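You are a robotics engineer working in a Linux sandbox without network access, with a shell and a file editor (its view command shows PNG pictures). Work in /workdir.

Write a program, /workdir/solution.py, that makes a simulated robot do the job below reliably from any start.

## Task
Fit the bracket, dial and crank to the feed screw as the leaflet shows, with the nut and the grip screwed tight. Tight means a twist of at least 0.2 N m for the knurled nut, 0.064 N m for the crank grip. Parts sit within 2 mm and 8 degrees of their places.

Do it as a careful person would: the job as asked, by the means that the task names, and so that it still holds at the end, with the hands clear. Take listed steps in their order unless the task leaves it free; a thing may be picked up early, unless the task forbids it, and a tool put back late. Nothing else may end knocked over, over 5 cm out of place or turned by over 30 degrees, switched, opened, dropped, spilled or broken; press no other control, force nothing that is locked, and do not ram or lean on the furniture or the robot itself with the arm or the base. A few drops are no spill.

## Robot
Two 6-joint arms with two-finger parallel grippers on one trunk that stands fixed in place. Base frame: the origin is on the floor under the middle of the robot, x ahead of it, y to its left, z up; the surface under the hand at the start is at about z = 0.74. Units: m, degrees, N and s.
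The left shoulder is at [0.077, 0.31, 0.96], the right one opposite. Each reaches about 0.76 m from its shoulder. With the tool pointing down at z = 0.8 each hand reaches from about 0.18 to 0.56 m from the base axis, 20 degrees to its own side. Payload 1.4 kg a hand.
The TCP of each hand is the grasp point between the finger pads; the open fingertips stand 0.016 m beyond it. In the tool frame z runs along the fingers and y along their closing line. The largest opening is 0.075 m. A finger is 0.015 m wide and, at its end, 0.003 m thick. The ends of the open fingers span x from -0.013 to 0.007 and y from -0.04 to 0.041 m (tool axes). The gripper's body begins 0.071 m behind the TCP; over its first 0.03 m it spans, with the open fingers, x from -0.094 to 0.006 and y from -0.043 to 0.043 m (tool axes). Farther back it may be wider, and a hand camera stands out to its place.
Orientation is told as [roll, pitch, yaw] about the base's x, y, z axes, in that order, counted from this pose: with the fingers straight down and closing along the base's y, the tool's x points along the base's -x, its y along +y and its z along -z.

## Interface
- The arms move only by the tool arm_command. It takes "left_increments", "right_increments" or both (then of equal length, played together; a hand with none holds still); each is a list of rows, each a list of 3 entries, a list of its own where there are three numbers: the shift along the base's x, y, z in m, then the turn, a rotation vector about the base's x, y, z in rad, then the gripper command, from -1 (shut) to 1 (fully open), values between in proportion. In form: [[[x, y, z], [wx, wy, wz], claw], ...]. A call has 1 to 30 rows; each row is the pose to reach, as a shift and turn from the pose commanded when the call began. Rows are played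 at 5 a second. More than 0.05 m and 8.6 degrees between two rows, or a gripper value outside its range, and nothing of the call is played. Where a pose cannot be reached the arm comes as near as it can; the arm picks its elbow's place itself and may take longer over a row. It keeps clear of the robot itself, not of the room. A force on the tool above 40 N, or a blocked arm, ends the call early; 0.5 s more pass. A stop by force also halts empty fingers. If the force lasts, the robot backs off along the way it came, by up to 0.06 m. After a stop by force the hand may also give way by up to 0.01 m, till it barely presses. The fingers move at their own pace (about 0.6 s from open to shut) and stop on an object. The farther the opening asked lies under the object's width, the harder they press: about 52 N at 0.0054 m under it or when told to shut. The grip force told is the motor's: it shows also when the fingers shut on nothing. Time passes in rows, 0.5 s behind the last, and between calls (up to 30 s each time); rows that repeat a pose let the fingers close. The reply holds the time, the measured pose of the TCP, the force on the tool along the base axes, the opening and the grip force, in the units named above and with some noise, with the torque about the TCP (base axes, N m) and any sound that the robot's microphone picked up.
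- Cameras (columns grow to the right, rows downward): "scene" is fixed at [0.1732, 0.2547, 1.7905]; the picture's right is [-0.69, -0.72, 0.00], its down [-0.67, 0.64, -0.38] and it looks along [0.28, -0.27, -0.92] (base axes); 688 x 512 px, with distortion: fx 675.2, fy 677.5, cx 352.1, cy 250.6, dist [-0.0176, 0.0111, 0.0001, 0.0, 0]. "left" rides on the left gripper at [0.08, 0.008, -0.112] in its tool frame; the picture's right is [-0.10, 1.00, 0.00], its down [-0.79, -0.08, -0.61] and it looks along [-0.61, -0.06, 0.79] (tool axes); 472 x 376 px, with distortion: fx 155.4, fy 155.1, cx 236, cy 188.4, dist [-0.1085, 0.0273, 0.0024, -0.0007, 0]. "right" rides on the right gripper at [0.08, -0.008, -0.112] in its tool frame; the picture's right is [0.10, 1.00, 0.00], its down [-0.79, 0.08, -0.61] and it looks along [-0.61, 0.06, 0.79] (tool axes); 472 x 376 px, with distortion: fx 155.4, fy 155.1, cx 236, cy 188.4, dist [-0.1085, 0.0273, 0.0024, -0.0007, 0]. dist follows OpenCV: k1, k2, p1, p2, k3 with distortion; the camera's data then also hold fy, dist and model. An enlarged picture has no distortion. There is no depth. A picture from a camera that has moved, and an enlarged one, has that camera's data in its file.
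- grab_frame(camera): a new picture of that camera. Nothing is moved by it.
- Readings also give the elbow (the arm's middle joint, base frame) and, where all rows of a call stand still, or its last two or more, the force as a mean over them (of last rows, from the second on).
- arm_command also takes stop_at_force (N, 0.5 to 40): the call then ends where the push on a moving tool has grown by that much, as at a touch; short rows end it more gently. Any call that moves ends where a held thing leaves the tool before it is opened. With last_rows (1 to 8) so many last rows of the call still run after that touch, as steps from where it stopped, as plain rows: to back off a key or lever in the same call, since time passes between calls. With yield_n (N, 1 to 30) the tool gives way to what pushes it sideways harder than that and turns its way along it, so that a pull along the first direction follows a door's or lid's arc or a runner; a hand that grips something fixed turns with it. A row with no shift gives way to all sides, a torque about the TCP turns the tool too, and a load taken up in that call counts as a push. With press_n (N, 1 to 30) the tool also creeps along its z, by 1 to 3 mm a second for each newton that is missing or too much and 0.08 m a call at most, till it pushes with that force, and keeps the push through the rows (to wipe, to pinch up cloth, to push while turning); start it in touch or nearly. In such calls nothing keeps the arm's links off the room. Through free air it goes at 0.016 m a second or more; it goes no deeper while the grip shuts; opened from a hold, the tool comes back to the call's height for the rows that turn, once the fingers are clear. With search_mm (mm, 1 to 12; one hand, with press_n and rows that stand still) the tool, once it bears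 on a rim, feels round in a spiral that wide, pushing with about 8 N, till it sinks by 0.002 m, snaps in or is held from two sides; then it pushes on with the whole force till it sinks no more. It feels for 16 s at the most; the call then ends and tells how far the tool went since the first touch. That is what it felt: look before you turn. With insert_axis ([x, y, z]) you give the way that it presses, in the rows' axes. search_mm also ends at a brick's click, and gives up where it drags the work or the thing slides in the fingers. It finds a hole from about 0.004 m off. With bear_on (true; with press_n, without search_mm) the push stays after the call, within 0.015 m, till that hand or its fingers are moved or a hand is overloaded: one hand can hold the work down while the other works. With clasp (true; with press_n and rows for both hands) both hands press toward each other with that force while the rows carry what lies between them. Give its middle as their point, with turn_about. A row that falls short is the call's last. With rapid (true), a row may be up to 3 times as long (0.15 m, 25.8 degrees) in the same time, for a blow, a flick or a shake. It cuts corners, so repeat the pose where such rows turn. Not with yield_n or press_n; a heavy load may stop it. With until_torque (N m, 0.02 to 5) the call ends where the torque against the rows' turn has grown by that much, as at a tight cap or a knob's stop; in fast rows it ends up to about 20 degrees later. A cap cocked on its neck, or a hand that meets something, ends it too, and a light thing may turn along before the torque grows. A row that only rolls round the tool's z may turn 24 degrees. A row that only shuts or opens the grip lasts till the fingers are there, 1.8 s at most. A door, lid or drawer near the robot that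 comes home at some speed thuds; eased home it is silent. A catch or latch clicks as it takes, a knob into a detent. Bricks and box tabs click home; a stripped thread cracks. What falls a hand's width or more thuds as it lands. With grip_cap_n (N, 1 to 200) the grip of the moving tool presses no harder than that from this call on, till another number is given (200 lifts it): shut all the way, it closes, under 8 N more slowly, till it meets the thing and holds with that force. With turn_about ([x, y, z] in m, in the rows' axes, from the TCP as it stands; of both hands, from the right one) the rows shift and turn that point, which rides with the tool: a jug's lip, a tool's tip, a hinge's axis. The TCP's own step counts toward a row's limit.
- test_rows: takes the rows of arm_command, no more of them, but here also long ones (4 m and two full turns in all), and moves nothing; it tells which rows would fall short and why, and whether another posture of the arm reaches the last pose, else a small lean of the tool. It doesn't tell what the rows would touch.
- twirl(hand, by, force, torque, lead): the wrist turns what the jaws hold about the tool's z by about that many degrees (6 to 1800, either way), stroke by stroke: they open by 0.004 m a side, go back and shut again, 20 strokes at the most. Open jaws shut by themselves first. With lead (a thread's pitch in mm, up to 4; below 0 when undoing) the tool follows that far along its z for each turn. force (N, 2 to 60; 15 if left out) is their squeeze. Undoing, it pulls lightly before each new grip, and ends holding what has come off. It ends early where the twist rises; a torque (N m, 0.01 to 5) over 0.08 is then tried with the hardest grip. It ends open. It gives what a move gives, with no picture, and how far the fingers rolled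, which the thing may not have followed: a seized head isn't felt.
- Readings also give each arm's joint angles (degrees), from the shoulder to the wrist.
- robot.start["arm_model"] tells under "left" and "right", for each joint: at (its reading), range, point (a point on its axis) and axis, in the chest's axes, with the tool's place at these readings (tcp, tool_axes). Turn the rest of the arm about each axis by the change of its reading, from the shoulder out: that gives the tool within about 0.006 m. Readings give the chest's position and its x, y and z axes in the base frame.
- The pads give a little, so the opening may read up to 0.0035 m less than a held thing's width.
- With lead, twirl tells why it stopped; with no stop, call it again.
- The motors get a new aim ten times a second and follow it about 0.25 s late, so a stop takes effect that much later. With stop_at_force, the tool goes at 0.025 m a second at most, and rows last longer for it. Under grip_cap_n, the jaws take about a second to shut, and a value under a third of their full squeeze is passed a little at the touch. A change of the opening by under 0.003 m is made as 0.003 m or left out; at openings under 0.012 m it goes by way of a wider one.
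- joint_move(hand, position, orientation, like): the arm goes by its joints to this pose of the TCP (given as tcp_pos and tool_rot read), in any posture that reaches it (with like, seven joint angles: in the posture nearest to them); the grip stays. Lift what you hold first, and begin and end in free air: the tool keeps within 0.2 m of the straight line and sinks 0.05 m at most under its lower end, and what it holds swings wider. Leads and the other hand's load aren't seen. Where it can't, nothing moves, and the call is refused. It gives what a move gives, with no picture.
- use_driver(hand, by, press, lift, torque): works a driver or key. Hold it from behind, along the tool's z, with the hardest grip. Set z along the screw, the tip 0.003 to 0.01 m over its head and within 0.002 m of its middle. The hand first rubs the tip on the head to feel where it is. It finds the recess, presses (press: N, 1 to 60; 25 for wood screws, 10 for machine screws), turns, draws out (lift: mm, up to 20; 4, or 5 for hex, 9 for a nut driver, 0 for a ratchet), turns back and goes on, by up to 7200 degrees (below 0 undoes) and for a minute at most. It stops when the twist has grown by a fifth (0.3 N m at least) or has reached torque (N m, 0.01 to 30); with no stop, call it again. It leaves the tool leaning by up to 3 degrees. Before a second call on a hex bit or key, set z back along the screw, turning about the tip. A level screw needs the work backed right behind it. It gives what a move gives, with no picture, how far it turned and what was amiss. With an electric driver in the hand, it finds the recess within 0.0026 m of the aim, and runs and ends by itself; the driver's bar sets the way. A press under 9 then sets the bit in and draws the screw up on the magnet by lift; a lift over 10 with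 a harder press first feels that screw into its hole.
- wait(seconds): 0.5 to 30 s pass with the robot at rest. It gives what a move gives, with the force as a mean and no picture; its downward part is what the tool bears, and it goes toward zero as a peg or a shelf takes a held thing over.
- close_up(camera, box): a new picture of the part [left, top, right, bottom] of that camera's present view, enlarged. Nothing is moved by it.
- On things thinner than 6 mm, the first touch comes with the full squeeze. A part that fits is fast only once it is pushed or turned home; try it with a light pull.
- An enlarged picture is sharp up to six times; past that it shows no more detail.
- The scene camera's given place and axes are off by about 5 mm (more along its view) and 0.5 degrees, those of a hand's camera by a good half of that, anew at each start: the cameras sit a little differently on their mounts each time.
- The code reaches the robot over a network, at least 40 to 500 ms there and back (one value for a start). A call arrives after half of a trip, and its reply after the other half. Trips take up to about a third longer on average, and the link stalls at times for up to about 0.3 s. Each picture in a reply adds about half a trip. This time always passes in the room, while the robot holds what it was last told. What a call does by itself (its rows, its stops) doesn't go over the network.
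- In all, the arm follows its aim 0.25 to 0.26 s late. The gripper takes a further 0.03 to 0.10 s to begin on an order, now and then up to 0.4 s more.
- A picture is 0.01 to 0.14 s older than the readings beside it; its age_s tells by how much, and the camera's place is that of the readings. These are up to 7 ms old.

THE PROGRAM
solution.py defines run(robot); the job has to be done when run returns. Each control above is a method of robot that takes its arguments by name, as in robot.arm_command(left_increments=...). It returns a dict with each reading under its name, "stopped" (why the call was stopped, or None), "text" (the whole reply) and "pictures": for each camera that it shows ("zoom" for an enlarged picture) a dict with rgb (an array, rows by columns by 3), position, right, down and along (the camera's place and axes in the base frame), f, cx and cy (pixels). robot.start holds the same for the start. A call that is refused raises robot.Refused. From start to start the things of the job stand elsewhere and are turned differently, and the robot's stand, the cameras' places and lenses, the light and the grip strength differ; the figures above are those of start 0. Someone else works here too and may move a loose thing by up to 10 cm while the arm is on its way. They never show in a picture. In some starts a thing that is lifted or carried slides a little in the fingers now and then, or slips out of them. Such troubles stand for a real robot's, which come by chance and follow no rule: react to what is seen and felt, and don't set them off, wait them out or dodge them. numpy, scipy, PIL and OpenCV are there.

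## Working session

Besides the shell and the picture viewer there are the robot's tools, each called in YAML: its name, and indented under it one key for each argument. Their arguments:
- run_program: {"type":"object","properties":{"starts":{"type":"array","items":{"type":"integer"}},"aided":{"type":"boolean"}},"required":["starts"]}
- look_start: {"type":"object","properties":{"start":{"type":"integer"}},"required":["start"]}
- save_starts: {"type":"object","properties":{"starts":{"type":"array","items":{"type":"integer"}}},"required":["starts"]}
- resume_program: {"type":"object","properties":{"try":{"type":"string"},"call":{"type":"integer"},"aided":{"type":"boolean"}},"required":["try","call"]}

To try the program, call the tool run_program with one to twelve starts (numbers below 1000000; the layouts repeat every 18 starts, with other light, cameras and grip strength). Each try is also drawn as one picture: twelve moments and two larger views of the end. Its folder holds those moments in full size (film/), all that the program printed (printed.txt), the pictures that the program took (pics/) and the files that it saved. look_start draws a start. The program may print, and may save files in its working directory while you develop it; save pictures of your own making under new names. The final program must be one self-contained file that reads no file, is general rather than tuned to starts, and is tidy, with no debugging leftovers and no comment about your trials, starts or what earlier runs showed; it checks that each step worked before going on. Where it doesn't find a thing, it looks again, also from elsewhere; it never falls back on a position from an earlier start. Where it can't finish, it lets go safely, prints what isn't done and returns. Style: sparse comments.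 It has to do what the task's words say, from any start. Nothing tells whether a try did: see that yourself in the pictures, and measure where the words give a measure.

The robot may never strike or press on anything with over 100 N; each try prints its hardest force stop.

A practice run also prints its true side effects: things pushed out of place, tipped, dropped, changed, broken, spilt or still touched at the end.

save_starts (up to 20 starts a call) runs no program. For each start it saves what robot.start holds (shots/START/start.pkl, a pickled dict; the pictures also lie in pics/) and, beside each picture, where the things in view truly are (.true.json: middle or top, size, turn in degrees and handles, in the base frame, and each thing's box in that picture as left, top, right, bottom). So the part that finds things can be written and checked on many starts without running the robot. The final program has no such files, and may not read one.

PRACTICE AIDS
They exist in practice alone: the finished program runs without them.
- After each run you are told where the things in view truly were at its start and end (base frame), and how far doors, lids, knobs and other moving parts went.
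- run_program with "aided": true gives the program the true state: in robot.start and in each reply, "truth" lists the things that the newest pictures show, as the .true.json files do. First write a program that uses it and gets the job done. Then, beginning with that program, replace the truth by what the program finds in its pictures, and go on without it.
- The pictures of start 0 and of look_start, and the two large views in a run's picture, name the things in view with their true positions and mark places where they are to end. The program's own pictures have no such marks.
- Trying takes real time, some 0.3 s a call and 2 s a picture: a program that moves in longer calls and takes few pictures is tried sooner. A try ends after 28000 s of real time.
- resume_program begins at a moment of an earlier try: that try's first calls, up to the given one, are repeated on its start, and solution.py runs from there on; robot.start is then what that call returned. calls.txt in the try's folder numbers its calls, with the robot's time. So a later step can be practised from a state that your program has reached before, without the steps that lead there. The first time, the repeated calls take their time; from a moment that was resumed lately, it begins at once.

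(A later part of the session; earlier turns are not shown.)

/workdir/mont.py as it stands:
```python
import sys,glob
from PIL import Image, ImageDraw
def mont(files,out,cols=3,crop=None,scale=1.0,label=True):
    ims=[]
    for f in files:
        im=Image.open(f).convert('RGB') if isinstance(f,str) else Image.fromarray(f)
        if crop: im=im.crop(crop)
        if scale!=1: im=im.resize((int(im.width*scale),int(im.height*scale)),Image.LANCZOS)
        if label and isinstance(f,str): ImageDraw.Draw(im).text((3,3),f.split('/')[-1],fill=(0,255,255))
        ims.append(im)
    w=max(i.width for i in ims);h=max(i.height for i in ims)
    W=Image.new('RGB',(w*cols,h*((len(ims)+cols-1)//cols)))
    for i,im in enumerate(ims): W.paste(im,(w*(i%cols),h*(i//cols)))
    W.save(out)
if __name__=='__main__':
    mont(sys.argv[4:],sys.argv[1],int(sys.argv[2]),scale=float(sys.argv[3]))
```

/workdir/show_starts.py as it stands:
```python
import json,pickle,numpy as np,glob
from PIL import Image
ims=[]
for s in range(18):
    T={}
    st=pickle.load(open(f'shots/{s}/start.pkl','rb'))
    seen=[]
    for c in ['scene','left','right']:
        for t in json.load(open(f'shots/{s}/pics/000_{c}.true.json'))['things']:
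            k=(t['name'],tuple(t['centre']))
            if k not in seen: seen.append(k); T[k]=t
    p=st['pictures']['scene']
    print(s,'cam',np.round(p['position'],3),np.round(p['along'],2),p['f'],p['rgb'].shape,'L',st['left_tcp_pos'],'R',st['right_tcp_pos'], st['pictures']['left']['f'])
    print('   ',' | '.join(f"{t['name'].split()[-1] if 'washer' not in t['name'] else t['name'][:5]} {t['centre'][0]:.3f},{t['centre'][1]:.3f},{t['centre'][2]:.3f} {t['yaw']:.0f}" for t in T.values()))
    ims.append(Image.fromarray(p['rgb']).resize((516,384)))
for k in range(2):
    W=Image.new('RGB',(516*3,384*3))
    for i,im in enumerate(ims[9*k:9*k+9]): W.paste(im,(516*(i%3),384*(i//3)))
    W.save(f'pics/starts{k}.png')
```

```bash
cd /workdir; sed -i 's/for s in range(18):/for s in [0,18,1,19,10,28,1000,11,1001,12,1002]:/; s/^for k in range(2)/for k in range(1)/; s/starts{k}/startsb{k}/' show_starts.py; python3 show_starts.py; python3 - <<'E'
import pickle
for s in (0,18,1,19,1000):
    st=pickle.load(open(f'/workdir/shots/{s}/start.pkl','rb'))
    print(st['chest position'],st['chest axes'],{k:v for k,v in st['pictures']['left'].items() if k in('f','fy','cx','cy','dist')}, st['pictures']['left']['rgb'].shape)
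E
cat > solution.py <<'E'
import numpy as np
def run(robot):
    s=robot.start
    c=s['pictures']['scene']
    def proj(p):
        d=np.array(p)-c['position']; z=d@c['along']
        return c['cx']+c['f']*(d@c['right'])/z, c['cy']+c['f']*(d@c['down'])/z
    for h in ['left','right']:
        u,v=proj(np.array(s[h+'_tcp_pos'])+[0,0,.06])
        try:
            r=robot.close_up(camera='scene',box=[int(u-115),int(v-85),int(u+115),int(v+85)])
        except robot.Refused as e: print(e)
    r=robot.close_up(camera='right',box=[150,140,330,280])
    r=robot.arm_command(right_increments=[[[0,0,0],[0,0,0],-0.3]]*3)
    print(r['text'],list(r['pictures']))
    r=robot.close_up(camera='right',box=[150,140,330,280])
    r=robot.arm_command(right_increments=[[[0,0,0],[0,0,0],-1]]*3)
    r=robot.close_up(camera='right',box=[200,150,280,210])
    u,v=proj(np.array(s['right_tcp_pos'])+[0,0,.02])
    r=robot.close_up(camera='scene',box=[int(u-57),int(v-42),int(u+57),int(v+43)])
E
```

```text
0 cam [0.173 0.255 1.79 ] [ 0.28 -0.27 -0.92] 675.2 (512, 688, 3) L [0.2704, 0.4434, 1.0059] R [0.2935, -0.1588, 1.0079] 155.4
    race 0.365,0.025,0.766 -90 | race 0.365,0.085,0.766 -90 | bracket 0.440,0.041,0.765 139 | hub 0.365,0.239,0.768 -8 | dial 0.541,0.210,0.764 -85 | fibre 0.365,-0.195,0.764 -90 | arm 0.480,-0.249,0.768 -90 | black 0.365,-0.260,0.764 -90 | nut 0.556,-0.176,0.763 -171 | grip 0.480,-0.355,0.788 -90 | screw 0.480,-0.085,0.845 -90 | board 0.445,-0.085,0.758 -90
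18 cam [ 0.083 -0.229  1.778] [ 0.37  0.17 -0.91] 675.2 (512, 688, 3) L [0.3085, 0.1272, 1.0077] R [0.2476, -0.4786, 1.0068] 155.4
    race 0.365,0.025,0.766 -90 | race 0.365,0.085,0.766 -90 | bracket 0.440,0.041,0.765 139 | hub 0.365,0.239,0.768 -8 | dial 0.541,0.210,0.764 -85 | fibre 0.365,-0.195,0.764 -90 | arm 0.480,-0.249,0.768 -90 | black 0.365,-0.260,0.764 -90 | nut 0.556,-0.176,0.763 -171 | grip 0.480,-0.355,0.788 -90 | screw 0.480,-0.085,0.845 -90 | board 0.445,-0.085,0.758 -90
1 cam [0.119 0.697 1.495] [ 0.3  -0.57 -0.77] 675.2 (512, 688, 3) L [0.2904, 0.3097, 1.0075] R [0.4003, -0.3012, 0.8845] 155.4
    race 0.365,0.225,0.766 -90 | race 0.365,0.285,0.766 -90 | bracket 0.513,0.219,0.765 124 | hub 0.477,0.410,0.768 99 | dial 0.399,0.424,0.764 -19 | fibre 0.365,0.005,0.764 -90 | arm 0.480,-0.048,0.768 -90 | black 0.365,-0.060,0.764 -90 | nut 0.269,-0.056,0.747 57 | grip 0.480,-0.155,0.788 -90 | screw 0.480,0.115,0.845 -90 | board 0.445,0.115,0.758 -90
19 cam [-0.186  0.933  1.603] [ 0.5  -0.61 -0.62] 675.2 (512, 688, 3) L [0.3171, 0.2845, 1.0073] R [0.4003, -0.3011, 0.8847] 155.4
    race 0.365,0.225,0.766 -90 | race 0.365,0.285,0.766 -90 | bracket 0.513,0.219,0.765 124 | hub 0.477,0.410,0.768 99 | dial 0.399,0.424,0.764 -19 | fibre 0.365,0.005,0.764 -90 | arm 0.480,-0.048,0.768 -90 | black 0.365,-0.060,0.764 -90 | nut 0.269,-0.056,0.747 57 | grip 0.480,-0.155,0.788 -90 | screw 0.480,0.115,0.845 -90 | board 0.445,0.115,0.758 -90
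10 cam [ 0.338 -0.804  1.522] [ 0.16  0.68 -0.71] 527.6 (512, 688, 3) L [0.2867, 0.4173, 1.0042] R [0.2248, -0.5006, 1.0076] 155.4
    race 0.465,0.025,0.766 -90 | race 0.465,0.085,0.766 -90 | bracket 0.395,-0.065,0.761 95 | hub 0.599,0.207,0.768 -16 | dial 0.503,0.201,0.764 172 | fibre 0.465,-0.195,0.764 -90 | arm 0.580,-0.249,0.768 -90 | black 0.465,-0.260,0.764 -90 | nut 0.528,-0.477,0.747 59 | grip 0.580,-0.355,0.788 -90
28 cam [ 0.39  -0.79   1.513] [ 0.09  0.68 -0.73] 502.3 (512, 688, 3) L [0.2866, 0.4178, 1.0046] R [0.3172, -0.2355, 1.0077] 155.4
    race 0.465,0.025,0.766 -90 | race 0.465,0.085,0.766 -90 | bracket 0.395,-0.065,0.761 95 | hub 0.599,0.207,0.768 -16 | dial 0.503,0.201,0.764 172 | fibre 0.465,-0.195,0.764 -90 | arm 0.580,-0.249,0.768 -90 | black 0.465,-0.260,0.764 -90 | nut 0.528,-0.477,0.747 59 | grip 0.580,-0.355,0.788 -90 | screw 0.580,-0.085,0.845 -90 | board 0.545,-0.085,0.758 -90
1000 cam [ 0.466 -0.863  1.446] [ 0.05  0.75 -0.66] 524.2 (512, 688, 3) L [0.2862, 0.4173, 1.0045] R [0.2241, -0.4975, 1.007] 155.4
    race 0.465,0.025,0.766 -90 | race 0.465,0.085,0.766 -90 | bracket 0.395,-0.065,0.761 95 | hub 0.599,0.207,0.768 -16 | dial 0.503,0.201,0.764 172 | fibre 0.465,-0.195,0.764 -90 | arm 0.580,-0.249,0.768 -90 | black 0.465,-0.260,0.764 -90 | nut 0.528,-0.477,0.747 59 | grip 0.580,-0.355,0.788 -90
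11 cam [ 0.054 -0.065  1.815] [ 0.35 -0.03 -0.94] 610.9 (512, 688, 3) L [0.2507, 0.4699, 1.0055] R [0.2673, -0.4502, 1.006] 155.4
    race 0.415,0.025,0.766 -90 | race 0.415,0.085,0.766 -90 | bracket 0.380,0.252,0.765 77 | hub 0.547,0.222,0.768 -138 | dial 0.463,0.260,0.764 149 | fibre 0.415,-0.195,0.764 -90 | arm 0.530,-0.248,0.768 -90 | black 0.415,-0.260,0.764 -90 | nut 0.360,-0.071,0.763 -26 | grip 0.530,-0.355,0.788 -90
1001 cam [ 0.227 -0.707  1.428] [ 0.26  0.73 -0.63] 645.1 (512, 688, 3) L [0.2505, 0.4699, 1.0053] R [0.3097, -0.124, 1.008] 155.4
    race 0.415,0.025,0.766 -90 | race 0.415,0.085,0.766 -90 | bracket 0.380,0.252,0.765 77 | hub 0.547,0.222,0.768 -138 | dial 0.463,0.260,0.764 149 | fibre 0.415,-0.195,0.764 -90 | arm 0.530,-0.249,0.768 -90 | black 0.415,-0.260,0.764 -90 | nut 0.360,-0.071,0.763 -27 | grip 0.530,-0.355,0.788 -90 | screw 0.530,-0.085,0.845 -90 | board 0.495,-0.085,0.758 -90
12 cam [ 0.254 -0.783  1.239] [ 0.18  0.89 -0.41] 630.5 (512, 688, 3) L [0.3055, 0.1333, 1.0078] R [0.3105, -0.1272, 1.0079] 155.4
    race 0.365,0.075,0.766 -90 | race 0.365,0.135,0.766 -90 | bracket 0.537,0.079,0.765 -177 | hub 0.405,0.285,0.768 -80 | dial 0.375,0.215,0.764 -90 | fibre 0.365,-0.145,0.764 -90 | arm 0.480,-0.199,0.768 -90 | black 0.365,-0.210,0.764 -90 | nut 0.307,0.020,0.762 -23 | grip 0.480,-0.305,0.788 -90 | screw 0.480,-0.035,0.845 -90 | board 0.445,-0.035,0.758 -90 | leaflet 0.705,-0.101,0.873 -89
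1002 cam [0.153 0.549 1.524] [ 0.3  -0.53 -0.79] 675.2 (512, 688, 3) L [0.3049, 0.1418, 1.0075] R [0.2667, -0.4459, 1.0056] 155.4
    race 0.365,0.075,0.766 -90 | race 0.365,0.135,0.766 -90 | bracket 0.537,0.079,0.765 -177 | hub 0.405,0.285,0.768 -80 | dial 0.375,0.215,0.764 -90 | fibre 0.365,-0.145,0.764 -90 | arm 0.480,-0.199,0.768 -90 | black 0.365,-0.210,0.764 -90 | nut 0.307,0.020,0.762 -23 | grip 0.480,-0.305,0.788 -90 | screw 0.480,-0.035,0.845 -90 | board 0.445,-0.035,0.758 -90
[0.0001, -0.0, 0.9599] [[1.0, -0.0004, 0.0], [0.0004, 1.0, 0.0], [0.0, 0.0, 1.0]] {'f': 155.4, 'cx': 236.0, 'cy': 188.4, 'fy': 155.1, 'dist': array([-0.1085,  0.0273,  0.0024, -0.0007,  0.    ])} (376, 472, 3)
[-0.0001, -0.0001, 0.96] [[1.0, -0.0004, 0.0], [0.0004, 1.0, 0.0], [0.0, 0.0, 1.0]] {'f': 155.4, 'cx': 236.0, 'cy': 188.4, 'fy': 155.1, 'dist': array([-0.1085,  0.0273,  0.0024, -0.0007,  0.    ])} (376, 472, 3)
[-0.0002, 0.0001, 0.96] [[1.0, 0.0, 0.0], [0.0, 1.0, 0.0], [0.0, 0.0, 1.0]] {'f': 155.4, 'cx': 236.0, 'cy': 188.4, 'fy': 155.1, 'dist': array([-0.1085,  0.0273,  0.0024, -0.0007,  0.    ])} (376, 472, 3)
[-0.0002, -0.0002, 0.9599] [[1.0, 0.0, 0.0], [0.0, 1.0, 0.0], [0.0, 0.0, 1.0]] {'f': 155.4, 'cx': 236.0, 'cy': 188.4, 'fy': 155.1, 'dist': array([-0.1085,  0.0273,  0.0024, -0.0007,  0.    ])} (376, 472, 3)
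[0.0002, -0.0002, 0.9598] [[1.0, -0.0004, 0.0], [0.0004, 1.0, 0.0], [0.0, 0.0, 1.0]] {'f': 155.4, 'cx': 236.0, 'cy': 188.4, 'fy': 155.1, 'dist': array([-0.1085,  0.0273,  0.0024, -0.0007,  0.    ])} (376, 472, 3)
```

run_program:
  starts: [12]
  aided: true

```text
start 12: the program ran to its end; ended at 7 s after 8 calls; force stops 0; side effects: none; picture: runs/005_start12/film.png
truly, at the start (base frame, m): thrust race middle [0.365, 0.075, 0.766], turned -90.0 degrees; thrust race middle [0.365, 0.135, 0.766], turned -90.0 degrees; screw bracket middle [0.537, 0.079, 0.765], turned -177.0 degrees; dial hub middle [0.405, 0.285, 0.768], turned -80.0 degrees; graduated dial middle [0.375, 0.215, 0.764], turned -90.0 degrees; fibre washer middle [0.365, -0.145, 0.764], turned -90.0 degrees; crank arm middle [0.48, -0.199, 0.768], turned -90.0 degrees; black washer middle [0.365, -0.21, 0.764], turned -90.0 degrees; knurled nut middle [0.307, 0.02, 0.762], turned -23.0 degrees; crank grip middle [0.48, -0.305, 0.788], turned -90.0 degrees; feed screw middle [0.48, -0.035, 0.845], turned -90.0 degrees; feed screw board middle [0.445, -0.035, 0.758], turned -90.0 degrees; leaflet middle [0.705, -0.101, 0.873], turned -89.0 degrees
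truly, at the end (base frame, m): thrust race middle [0.365, 0.075, 0.766], turned -90.0 degrees; thrust race middle [0.365, 0.135, 0.766], turned -90.0 degrees; screw bracket middle [0.537, 0.079, 0.765], turned -177.0 degrees; dial hub middle [0.405, 0.285, 0.768], turned -80.0 degrees; graduated dial middle [0.375, 0.215, 0.764], turned -90.0 degrees; fibre washer middle [0.365, -0.145, 0.764], turned -90.0 degrees; crank arm middle [0.48, -0.199, 0.768], turned -90.0 degrees; black washer middle [0.365, -0.21, 0.764], turned -90.0 degrees; knurled nut middle [0.307, 0.02, 0.762], turned -23.0 degrees; crank grip middle [0.48, -0.305, 0.788], turned -90.0 degrees; feed screw middle [0.48, -0.035, 0.845], turned -90.0 degrees; feed screw board middle [0.445, -0.035, 0.758], turned -90.0 degrees; leaflet middle [0.705, -0.101, 0.873], turned -89.0 degrees
time: 3.4
left_tcp_pos: [0.3053, 0.1333, 1.0078]
left_tool_rot: [-0.7, -0.1, -0.6]
left_force: [-1.9, 1.5, -1.3]
left_mean force: [-0.69, 0.3, -0.43]
left_moment: [-0.03, -0.03, -0.02]
left_grip_width: 0.075
left_grasp_force: 0.0
left_joint angles: [29.7, 13.5, 0.0, 83.1, 82.9, 89.4, 29.1]
left_elbow: [0.1308, 0.2591, 1.2172]
right_tcp_pos: [0.3105, -0.127, 1.0079]
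right_tool_rot: [0.1, -0.6, 0.5]
right_force: [0.1, 0.3, -0.2]
right_mean force: [0.21, 0.09, -0.16]
right_moment: [0.03, -0.01, 0.01]
right_grip_width: 0.0258
right_grasp_force: 0.1
right_joint angles: [30.6, 15.3, 0.0, 80.8, 83.4, 90.2, 30.1]
right_elbow: [0.1371, -0.254, 1.2151]
right joints allow a turn about the tool's z of: [90.0, -150.0]
chest position: [-0.0001, 0.0001, 0.96]
chest axes: [[1.0, 0.0, 0.0], [0.0, 1.0, 0.0], [0.0, 0.0, 1.0]] []
```

```bash
cd /workdir; python3 mont.py pics/a.png 2 1 runs/005_start12/pics/*zoom.png; cat runs/005_start12/calls.txt
```

```text
1 0.2 s close_up
2 0.6 s close_up
3 1.0 s close_up
4 3.4 s arm_command
5 3.8 s close_up
6 5.5 s arm_command
7 5.8 s close_up
8 6.2 s close_up
```

View /workdir/pics/a.png

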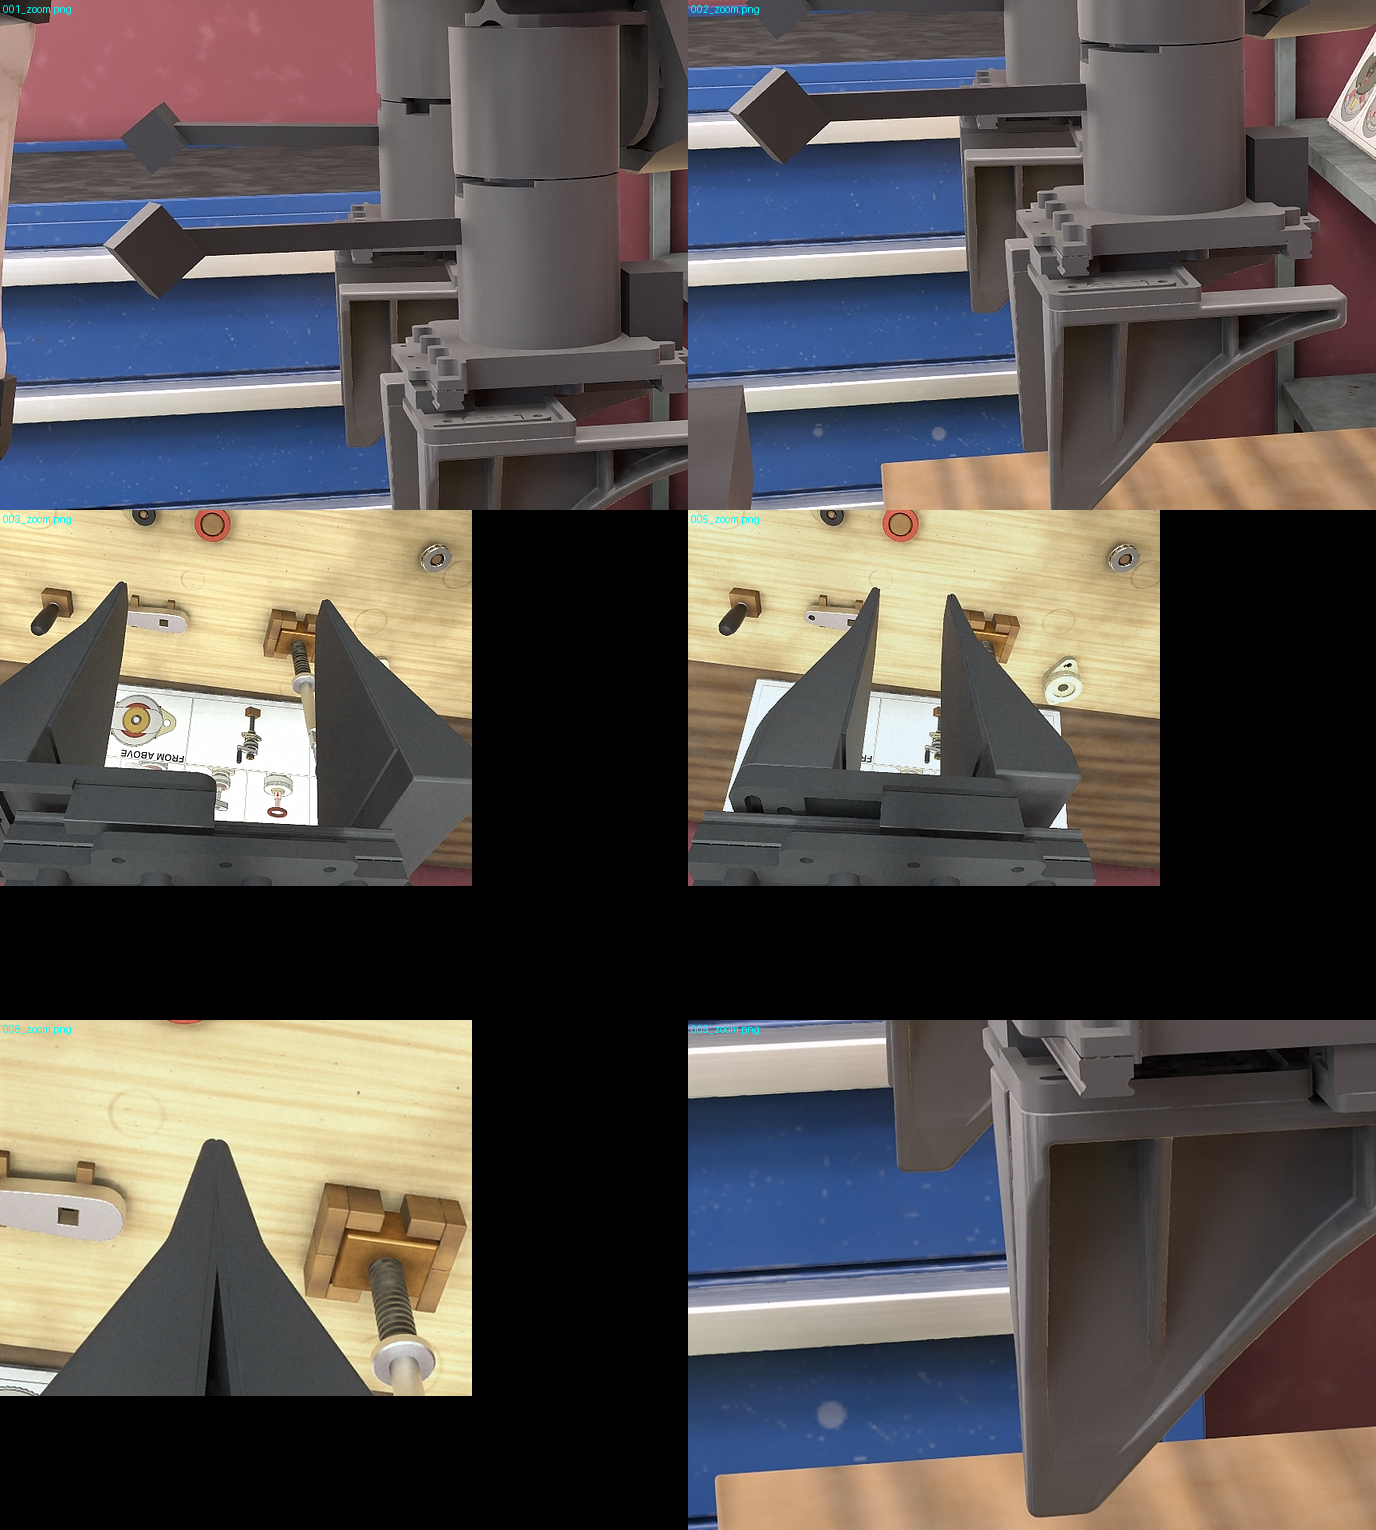

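```bash
cd /workdir; cat > base.py <<'E'
import numpy as np, pickle, time
from scipy.spatial.transform import Rotation as Rot
def rot(v): return Rot.from_rotvec(v).as_matrix()
def rv(R): return Rot.from_matrix(R).as_rotvec()
R0=np.diag([-1.,1,-1])
def ori(yaw,pitch):
    return rot([0,0,np.radians(yaw)])@rot([0,-np.radians(pitch),0])@R0
def pose(r,h):
    return np.array(r[h+'_tcp_pos']),Rot.from_euler('xyz',r[h+'_tool_rot'],degrees=True).as_matrix()@R0
class A:
    def __init__(s,robot,h):
        s.rb=robot;s.h=h;s.r=robot.start;s.p,s.R=pose(s.r,h);s.g=1.
    def go(s,p,R,hold=0,step=.03,**k):
        dp=np.array(p)-s.p;w=rv(R@s.R.T)
        n=max(1,int(np.ceil(max(np.linalg.norm(dp)/step,np.linalg.norm(w)/.12))))
        rows=[[(dp*i/n).tolist(),(w*i/n).tolist(),s.g] for i in range(1,n+1)]
        rows+=[rows[-1]]*hold
        s.r=s.rb.arm_command(**{s.h+'_increments':rows},**k)
        s.p,s.R=np.array(p,float),R
        return s.r
    def err(s):
        p,R=pose(s.r,s.h); return np.round((p-s.p)*1e3,1),np.round(np.degrees(rv(R@s.R.T)),1)
E
cat > e1.py <<'E'
def run(robot):
    log=[]
    L=A(robot,'left');Rr=A(robot,'right')
    Rr.go([.28,-.45,1.0],ori(0,0))
    def snap(a,tag):
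        r=robot.grab_frame(camera=a.h)
        log.append(dict(tag=tag,h=a.h,cmd=(a.p.copy(),a.R.copy()),r=a.r,pic=r['pictures'][a.h],keys=list(r)))
        print(tag,np.round(a.p,3),*a.err(),a.r[a.h+'_force'],a.r['stopped'],a.r['time'])
    for a,sg in((L,1),(Rr,-1)):
        for (x,y,z,yaw,th) in [(.36,.15,.92,0,0),(.40,.15,.90,-20,20),(.45,.15,.88,-20,45),(.45,.15,.82,-20,45),(.45,.15,.82,-50,45),(.45,.15,.82,10,45),(.40,.05,.82,-30,45),(.42,.10,.95,-30,45),(.45,.08,.97,-30,45),(.45,.08,.97,-30,30),(.45,.08,.97,-60,45),(.45,.08,.97,0,45),(.36,.15,.92,0,0)]:
            a.go([x,-.085+sg*(y+.0),z],ori(yaw*sg,th),hold=2); snap(a,'p')
        if sg==1:
            a.go([.45,.05,.97],ori(-30,45),hold=2)
            for ax in range(3):
                for d in [1]*8+[-1]*10+[1]*2:
                    p=a.p.copy();p[ax]+=d*.001
                    a.go(p,a.R); print(ax,np.round(a.p*1e3,1),np.round(np.array(a.r['left_tcp_pos'])*1e3,1),a.r['left_tool_rot'],a.r['left_force'],a.r['time'])
            for i in range(4):
                a.r=robot.wait(seconds=1);print('wait',a.r['left_tcp_pos'],a.r['left_force'])
        a.go([.28,.45*sg,1.0],ori(0,0))
    pickle.dump(log,open('log.pkl','wb'))
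E
cat base.py e1.py > solution.py
```

```text
(no output)
```

run_program:
  starts: [0]
  aided: true

```text
start 0: the program ran to its end; ended at 131 s after 120 calls; force stops 0; side effects: none; picture: runs/006_start0/film.png
truly, at the start (base frame, m): thrust race middle [0.365, 0.025, 0.766], turned -90.0 degrees; thrust race middle [0.365, 0.085, 0.766], turned -90.0 degrees; screw bracket middle [0.44, 0.041, 0.765], turned 139.0 degrees; dial hub middle [0.365, 0.239, 0.768], turned -8.0 degrees; graduated dial middle [0.541, 0.21, 0.764], turned -85.0 degrees; fibre washer middle [0.365, -0.195, 0.764], turned -90.0 degrees; crank arm middle [0.48, -0.249, 0.768], turned -90.0 degrees; black washer middle [0.365, -0.26, 0.764], turned -90.0 degrees; knurled nut middle [0.556, -0.176, 0.763], turned -171.0 degrees; crank grip middle [0.48, -0.355, 0.788], turned -90.0 degrees; feed screw middle [0.48, -0.085, 0.845], turned -90.0 degrees; feed screw board middle [0.445, -0.085, 0.758], turned -90.0 degrees
truly, at the end (base frame, m): thrust race middle [0.365, 0.025, 0.766], turned -90.0 degrees; thrust race middle [0.365, 0.085, 0.766], turned -90.0 degrees; screw bracket middle [0.44, 0.041, 0.765], turned 139.0 degrees; dial hub middle [0.365, 0.239, 0.768], turned -8.0 degrees; graduated dial middle [0.541, 0.21, 0.764], turned -85.0 degrees; fibre washer middle [0.365, -0.195, 0.764], turned -90.0 degrees; crank arm middle [0.48, -0.249, 0.768], turned -90.0 degrees; black washer middle [0.365, -0.26, 0.764], turned -90.0 degrees; knurled nut middle [0.556, -0.176, 0.763], turned -171.0 degrees; crank grip middle [0.48, -0.355, 0.788], turned -90.0 degrees
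3, -30.2] [-1.7, 0.7, -2.7] 75.9
2 [450.  50. 977.] [451.7  49.1 976.7] [-0.1, -45.4, -30.2] [-1.7, 0.7, -1.8] 76.7
2 [450.  50. 978.] [451.6  49.4 977.1] [-0.1, -45.3, -30.2] [-1.1, 0.7, -2.6] 77.5
2 [450.  50. 977.] [451.2  48.8 977. ] [-0.1, -45.3, -30.3] [0.0, 0.1, -1.1] 78.4
2 [450.  50. 976.] [451.2  49.2 976.9] [-0.1, -45.3, -30.2] [3.0, -1.2, 0.2] 79.2
2 [450.  50. 975.] [450.6  50.  975.2] [-0.1, -45.0, -30.2] [2.8, -2.3, 1.6] 80.1
2 [450.  50. 974.] [449.9  49.  975. ] [-0.1, -45.0, -30.3] [0.8, -0.7, 1.0] 80.9
2 [450.  50. 973.] [449.2  50.5 972.9] [-0.1, -44.7, -30.2] [1.8, -2.1, 1.0] 81.8
2 [450.  50. 972.] [448.5  50.3 971.4] [-0.1, -44.5, -30.3] [0.9, -0.7, 2.0] 82.6
2 [450.  50. 971.] [447.8  51.1 970. ] [-0.1, -44.3, -30.3] [3.0, -1.9, 1.6] 83.5
2 [450.  50. 970.] [447.8  51.1 969.1] [-0.1, -44.3, -30.3] [1.3, -0.9, 2.2] 84.3
2 [450.  50. 969.] [447.5  50.9 968.5] [-0.1, -44.3, -30.3] [1.3, -0.9, 1.9] 85.1
2 [450.  50. 968.] [447.9  51.2 968. ] [-0.1, -44.4, -30.3] [1.4, -0.7, 1.4] 86.0
2 [450.  50. 969.] [447.9  51.2 968. ] [-0.1, -44.4, -30.3] [0.3, -1.5, 1.9] 86.9
2 [450.  50. 970.] [447.9  50.4 968.6] [-0.1, -44.5, -30.3] [-3.1, 2.2, -1.3] 87.7
wait [0.4481, 0.0505, 0.9685] [-1.6, -0.3, -0.3]
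wait [0.4481, 0.0505, 0.9686] [-2.8, 1.0, -1.4]
wait [0.4482, 0.0505, 0.9686] [-0.7, 1.3, 0.8]
wait [0.4482, 0.0505, 0.9686] [-1.0, 1.3, 0.1]
p [ 0.36  -0.235  0.92 ] [-2.3  0.5  0.3] [0.3 0.2 0.6] [-3.6, -0.7, -1.2] None 100.8
p [ 0.4   -0.235  0.9  ] [-2.1 -1.1 -1.3] [-0.4  0.7 -0.4] [2.3, 1.6, 0.2] None 103.0
p [ 0.45  -0.235  0.88 ] [-2.5 -1.2 -1.8] [-0.4  0.8 -0.5] [3.6, 0.7, -0.3] None 105.0
p [ 0.45  -0.235  0.82 ] [-1.4 -1.   1. ] [-0.2  0.4 -0.4] [-0.1, -0.4, 2.9] None 106.9
p [ 0.45  -0.235  0.82 ] [ 2.  -1.1  0.8] [-0.3 -0.2 -0.6] [0.8, 0.5, 0.0] None 109.1
p [ 0.45  -0.235  0.82 ] [1.1 1.7 1.3] [ 0.3 -0.7  0.9] [-2.5, -0.7, 0.9] None 112.3
p [ 0.4   -0.135  0.82 ] [-0.6 -0.5 -1.5] [-0.4  0.3 -0.5] [1.9, 0.9, -2.4] None 114.9
p [ 0.42  -0.185  0.95 ] [ 0.4 -0.7 -1.4] [-0.1 -0.1 -0.7] [0.0, 0.4, -2.4] None 117.1
p [ 0.45  -0.165  0.97 ] [0.8 0.5 1.1] [ 0.1 -0.6  0.6] [-3.8, -1.3, -1.8] None 118.7
p [ 0.45  -0.165  0.97 ] [0.3 1.1 0.9] [ 0.6 -0.3  0. ] [-4.1, -1.7, -2.8] None 120.7
p [ 0.45  -0.165  0.97 ] [-0.9 -1.6 -1. ] [-0.7  0.6 -0.6] [3.5, 0.7, 0.5] None 122.9
p [ 0.45  -0.165  0.97 ] [1.  1.2 1.1] [ 0.4 -0.4  0.9] [-3.9, -3.1, -0.9] None 126.0
p [ 0.36  -0.235  0.92 ] [ 1.  -0.5  0.9] [-0.4 -0.4 -0.4] [-5.0, -0.3, -1.0] None 128.6
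```

```bash
cd /workdir; d=$(ls -d runs/* | tail -1); ls $d; cat $d/printed.txt
```

```text
calls.txt
film
film.png
log.pkl
pics
printed.txt
solution.py
p [0.36  0.065 0.92 ] [-0.1 -0.5  1. ] [-0.5 -0.2 -0.3] [-5.3, 3.7, -1.7] None 6.5
p [0.4   0.065 0.9  ] [-2.7 -0.1 -2. ] [-0.2  1.1  0.2] [4.7, -3.1, 0.0] None 8.9
p [0.45  0.065 0.88 ] [-3.4 -0.6 -3.4] [-0.1  1.3 -0.1] [3.9, -3.3, 0.3] None 10.9
p [0.45  0.065 0.82 ] [-2.1 -0.8  0.4] [-0.4  0.6 -0.1] [0.2, -1.0, 2.2] None 12.7
p [0.45  0.065 0.82 ] [2.1 0.2 2.4] [-0.4 -0.8  1. ] [-3.6, 1.4, 0.8] None 15.0
p [0.45  0.065 0.82 ] [ 1.  -2.1  1.2] [-0.5 -0.4 -0.6] [-4.0, 4.2, 1.4] None 18.0
p [ 0.4   -0.035  0.82 ] [-0.5  2.8 -0.5] [0.5 0.4 0.7] [-2.5, 3.0, 1.5] None 20.5
p [0.42  0.015 0.95 ] [ 1.6  0.  -2.1] [ 0.  -0.1  0.6] [0.1, 0.0, -2.7] None 22.7
p [ 0.45  -0.005  0.97 ] [0.8 0.  2. ] [-0.3 -0.5  0.5] [-5.5, 2.5, -1.9] None 24.4
p [ 0.45  -0.005  0.97 ] [2.1 0.3 2. ] [-0.1 -0.8  0.1] [-5.8, 5.0, -2.6] None 26.2
p [ 0.45  -0.005  0.97 ] [-0.8  1.5 -3.7] [0.8 0.7 0.6] [5.2, -2.5, 0.7] None 28.5
p [ 0.45  -0.005  0.97 ] [ 0.2 -2.5  1.3] [-0.4 -0.2 -0.6] [-4.2, 4.8, -2.4] None 31.5
p [0.36  0.065 0.92 ] [ 2.1 -0.3  1.2] [-0.2 -0.9  0.3] [-0.9, 0.6, 1.0] None 34.2
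0 [451.  50. 970.] [449.1  52.3 967.2] [0.0, -44.3, -29.1] [0.5, -1.3, -0.3] 37.9
0 [452.  50. 970.] [449.4  52.5 967.5] [0.0, -44.3, -29.1] [-3.7, 2.4, -1.4] 38.8
0 [453.  50. 970.] [449.8  52.2 968. ] [0.0, -44.4, -29.1] [-3.4, 2.6, -0.9] 39.6
0 [454.  50. 970.] [451.8  52.6 968.8] [0.0, -44.5, -29.2] [-4.4, 1.6, -0.8] 40.5
0 [455.  50. 970.] [453.7  51.1 970.1] [-0.1, -44.8, -29.4] [-4.8, 2.3, -0.5] 41.3
0 [456.  50. 970.] [454.4  51.4 969.7] [-0.1, -44.7, -29.4] [-5.0, 3.2, -1.1] 42.2
0 [457.  50. 970.] [455.4  50.9 969.5] [-0.1, -44.7, -29.4] [-4.6, 2.1, -1.5] 43.0
0 [458.  50. 970.] [456.9  51.3 970.7] [-0.2, -44.9, -29.4] [-3.2, 2.9, -1.2] 43.8
0 [457.  50. 970.] [457.1  50.8 970.7] [-0.2, -44.9, -29.4] [-5.6, 2.7, -1.2] 44.6
0 [456.  50. 970.] [456.5  50.9 970.3] [-0.2, -44.8, -29.4] [2.7, -2.1, 1.8] 45.5
0 [455.  50. 970.] [455.4  50.2 969.8] [-0.1, -44.8, -29.5] [2.5, -1.8, 1.7] 46.3
0 [454.  50. 970.] [454.3  51.1 967.8] [-0.1, -44.5, -29.6] [4.4, -3.2, 0.5] 47.1
0 [453.  50. 970.] [453.   50.7 967.9] [-0.1, -44.5, -29.7] [4.8, -2.2, 1.1] 48.0
0 [452.  50. 970.] [452.2  51.2 967.6] [-0.1, -44.4, -29.7] [3.9, -2.4, 0.0] 48.8
0 [451.  50. 970.] [450.9  51.2 967.9] [-0.1, -44.4, -29.8] [4.3, -2.3, -0.1] 49.7
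0 [450.  50. 970.] [449.7  50.7 967.1] [-0.1, -44.3, -29.9] [5.3, -3.8, 0.9] 50.5
0 [449.  50. 970.] [448.6  51.2 968.3] [-0.1, -44.4, -29.9] [4.7, -2.7, 0.3] 51.3
0 [448.  50. 970.] [447.1  51.6 967.4] [-0.1, -44.3, -30.0] [3.9, -3.4, 0.7] 52.2
0 [449.  50. 970.] [447.2  51.8 967.5] [-0.1, -44.3, -29.9] [1.3, -0.5, -1.5] 53.0
0 [450.  50. 970.] [447.9  51.4 968.1] [-0.1, -44.4, -29.9] [-2.3, 1.2, -1.5] 53.9
1 [450.  51. 970.] [448.3  52.4 968.2] [-0.1, -44.4, -29.8] [-0.8, 0.3, -1.0] 54.7
1 [450.  52. 970.] [448.4  52.5 968.3] [-0.1, -44.4, -29.8] [-0.5, 0.5, -0.1] 55.6
1 [450.  53. 970.] [449.1  53.4 968.5] [-0.1, -44.4, -29.7] [2.6, -2.7, -0.2] 56.4
1 [450.  54. 970.] [449.7  54.5 968.4] [-0.1, -44.4, -29.5] [3.4, -3.2, 0.1] 57.3
1 [450.  55. 970.] [449.   55.6 968.2] [-0.1, -44.3, -29.5] [4.1, -3.4, 0.7] 58.1
1 [450.  56. 970.] [449.5  57.  967.7] [-0.1, -44.3, -29.4] [3.8, -3.6, 0.5] 59.0
1 [450.  57. 970.] [449.3  57.5 968.1] [-0.1, -44.3, -29.4] [3.8, -3.5, 0.7] 59.8
1 [450.  58. 970.] [449.9  59.2 968.3] [-0.1, -44.3, -29.4] [2.8, -3.0, 0.8] 60.6
1 [450.  57. 970.] [449.1  58.9 967.7] [-0.1, -44.2, -29.5] [3.9, -3.1, 1.0] 61.5
1 [450.  56. 970.] [448.7  58.2 967.6] [-0.1, -44.2, -29.6] [2.4, -2.0, 1.4] 62.3
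1 [450.  55. 970.] [448.3  57.2 968. ] [-0.1, -44.3, -29.7] [-1.1, 1.3, -2.6] 63.1
1 [450.  54. 970.] [448.   56.6 967.9] [-0.1, -44.3, -29.8] [-2.5, 1.7, 0.1] 64.0
1 [450.  53. 970.] [448.2  55.  968.9] [-0.1, -44.4, -29.9] [-3.9, 4.1, -1.2] 64.8
1 [450.  52. 970.] [447.9  54.3 968.8] [-0.1, -44.4, -30.0] [-4.1, 3.6, -1.2] 65.7
1 [450.  51. 970.] [448.3  52.4 969.2] [-0.1, -44.5, -30.1] [-4.5, 2.5, -1.7] 66.6
1 [450.  50. 970.] [448.8  51.9 969.6] [-0.1, -44.6, -30.2] [-3.7, 3.2, -1.0] 67.4
1 [450.  49. 970.] [448.3  51.1 968.8] [-0.1, -44.5, -30.3] [-4.1, 3.2, -0.8] 68.2
1 [450.  48. 970.] [447.5  49.4 968.9] [-0.1, -44.5, -30.5] [-4.6, 3.2, -0.9] 69.1
1 [450.  49. 970.] [447.9  49.8 969. ] [-0.1, -44.5, -30.4] [-2.2, 2.3, -0.6] 69.9
1 [450.  50. 970.] [448.3  50.6 968.9] [-0.1, -44.5, -30.3] [0.5, -1.5, 0.4] 70.8
2 [450.  50. 971.] [449.   50.8 969.8] [-0.1, -44.6, -30.3] [-3.7, 2.1, -1.7] 71.7
2 [450.  50. 972.] [448.9  50.5 970.1] [-0.1, -44.7, -30.3] [-2.4, 1.7, -0.9] 72.5
2 [450.  50. 973.] [449.5  49.6 971.9] [-0.1, -44.9, -30.3] [-1.6, 0.1, -3.1] 73.4
2 [450.  50. 974.] [450.7  49.8 973.3] [-0.1, -45.1, -30.2] [-1.2, 2.0, -2.6] 74.2
2 [450.  50. 975.] [451.1  49.5 974.7] [-0.1, -45.3, -30.2] [-0.9, -0.1, -1.9] 75.1
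2 [450.  50. 976.] [451.1  49.5 974.8] [-0.1, -45.3, -30.2] [-1.7, 0.7, -2.7] 75.9
2 [450.  50. 977.] [451.7  49.1 976.7] [-0.1, -45.4, -30.2] [-1.7, 0.7, -1.8] 76.7
2 [450.  50. 978.] [451.6  49.4 977.1] [-0.1, -45.3, -30.2] [-1.1, 0.7, -2.6] 77.5
2 [450.  50. 977.] [451.2  48.8 977. ] [-0.1, -45.3, -30.3] [0.0, 0.1, -1.1] 78.4
2 [450.  50. 976.] [451.2  49.2 976.9] [-0.1, -45.3, -30.2] [3.0, -1.2, 0.2] 79.2
2 [450.  50. 975.] [450.6  50.  975.2] [-0.1, -45.0, -30.2] [2.8, -2.3, 1.6] 80.1
2 [450.  50. 974.] [449.9  49.  975. ] [-0.1, -45.0, -30.3] [0.8, -0.7, 1.0] 80.9
2 [450.  50. 973.] [449.2  50.5 972.9] [-0.1, -44.7, -30.2] [1.8, -2.1, 1.0] 81.8
2 [450.  50. 972.] [448.5  50.3 971.4] [-0.1, -44.5, -30.3] [0.9, -0.7, 2.0] 82.6
2 [450.  50. 971.] [447.8  51.1 970. ] [-0.1, -44.3, -30.3] [3.0, -1.9, 1.6] 83.5
2 [450.  50. 970.] [447.8  51.1 969.1] [-0.1, -44.3, -30.3] [1.3, -0.9, 2.2] 84.3
2 [450.  50. 969.] [447.5  50.9 968.5] [-0.1, -44.3, -30.3] [1.3, -0.9, 1.9] 85.1
2 [450.  50. 968.] [447.9  51.2 968. ] [-0.1, -44.4, -30.3] [1.4, -0.7, 1.4] 86.0
2 [450.  50. 969.] [447.9  51.2 968. ] [-0.1, -44.4, -30.3] [0.3, -1.5, 1.9] 86.9
2 [450.  50. 970.] [447.9  50.4 968.6] [-0.1, -44.5, -30.3] [-3.1, 2.2, -1.3] 87.7
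wait [0.4481, 0.0505, 0.9685] [-1.6, -0.3, -0.3]
wait [0.4481, 0.0505, 0.9686] [-2.8, 1.0, -1.4]
wait [0.4482, 0.0505, 0.9686] [-0.7, 1.3, 0.8]
wait [0.4482, 0.0505, 0.9686] [-1.0, 1.3, 0.1]
p [ 0.36  -0.235  0.92 ] [-2.3  0.5  0.3] [0.3 0.2 0.6] [-3.6, -0.7, -1.2] None 100.8
p [ 0.4   -0.235  0.9  ] [-2.1 -1.1 -1.3] [-0.4  0.7 -0.4] [2.3, 1.6, 0.2] None 103.0
p [ 0.45  -0.235  0.88 ] [-2.5 -1.2 -1.8] [-0.4  0.8 -0.5] [3.6, 0.7, -0.3] None 105.0
p [ 0.45  -0.235  0.82 ] [-1.4 -1.   1. ] [-0.2  0.4 -0.4] [-0.1, -0.4, 2.9] None 106.9
p [ 0.45  -0.235  0.82 ] [ 2.  -1.1  0.8] [-0.3 -0.2 -0.6] [0.8, 0.5, 0.0] None 109.1
p [ 0.45  -0.235  0.82 ] [1.1 1.7 1.3] [ 0.3 -0.7  0.9] [-2.5, -0.7, 0.9] None 112.3
p [ 0.4   -0.135  0.82 ] [-0.6 -0.5 -1.5] [-0.4  0.3 -0.5] [1.9, 0.9, -2.4] None 114.9
p [ 0.42  -0.185  0.95 ] [ 0.4 -0.7 -1.4] [-0.1 -0.1 -0.7] [0.0, 0.4, -2.4] None 117.1
p [ 0.45  -0.165  0.97 ] [0.8 0.5 1.1] [ 0.1 -0.6  0.6] [-3.8, -1.3, -1.8] None 118.7
p [ 0.45  -0.165  0.97 ] [0.3 1.1 0.9] [ 0.6 -0.3  0. ] [-4.1, -1.7, -2.8] None 120.7
p [ 0.45  -0.165  0.97 ] [-0.9 -1.6 -1. ] [-0.7  0.6 -0.6] [3.5, 0.7, 0.5] None 122.9
p [ 0.45  -0.165  0.97 ] [1.  1.2 1.1] [ 0.4 -0.4  0.9] [-3.9, -3.1, -0.9] None 126.0
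p [ 0.36  -0.235  0.92 ] [ 1.  -0.5  0.9] [-0.4 -0.4 -0.4] [-5.0, -0.3, -1.0] None 128.6
```

```bash
cd /workdir; python3 mont.py pics/a.png 3 1 $(ls runs/006_start0/pics/*left.png | sed -n 2,13p); cat runs/006_start0/calls.txt | head -5
```

```text
1 2.7 s arm_command
2 6.5 s arm_command
3 6.6 s grab_frame
4 8.9 s arm_command
5 9.0 s grab_frame
```

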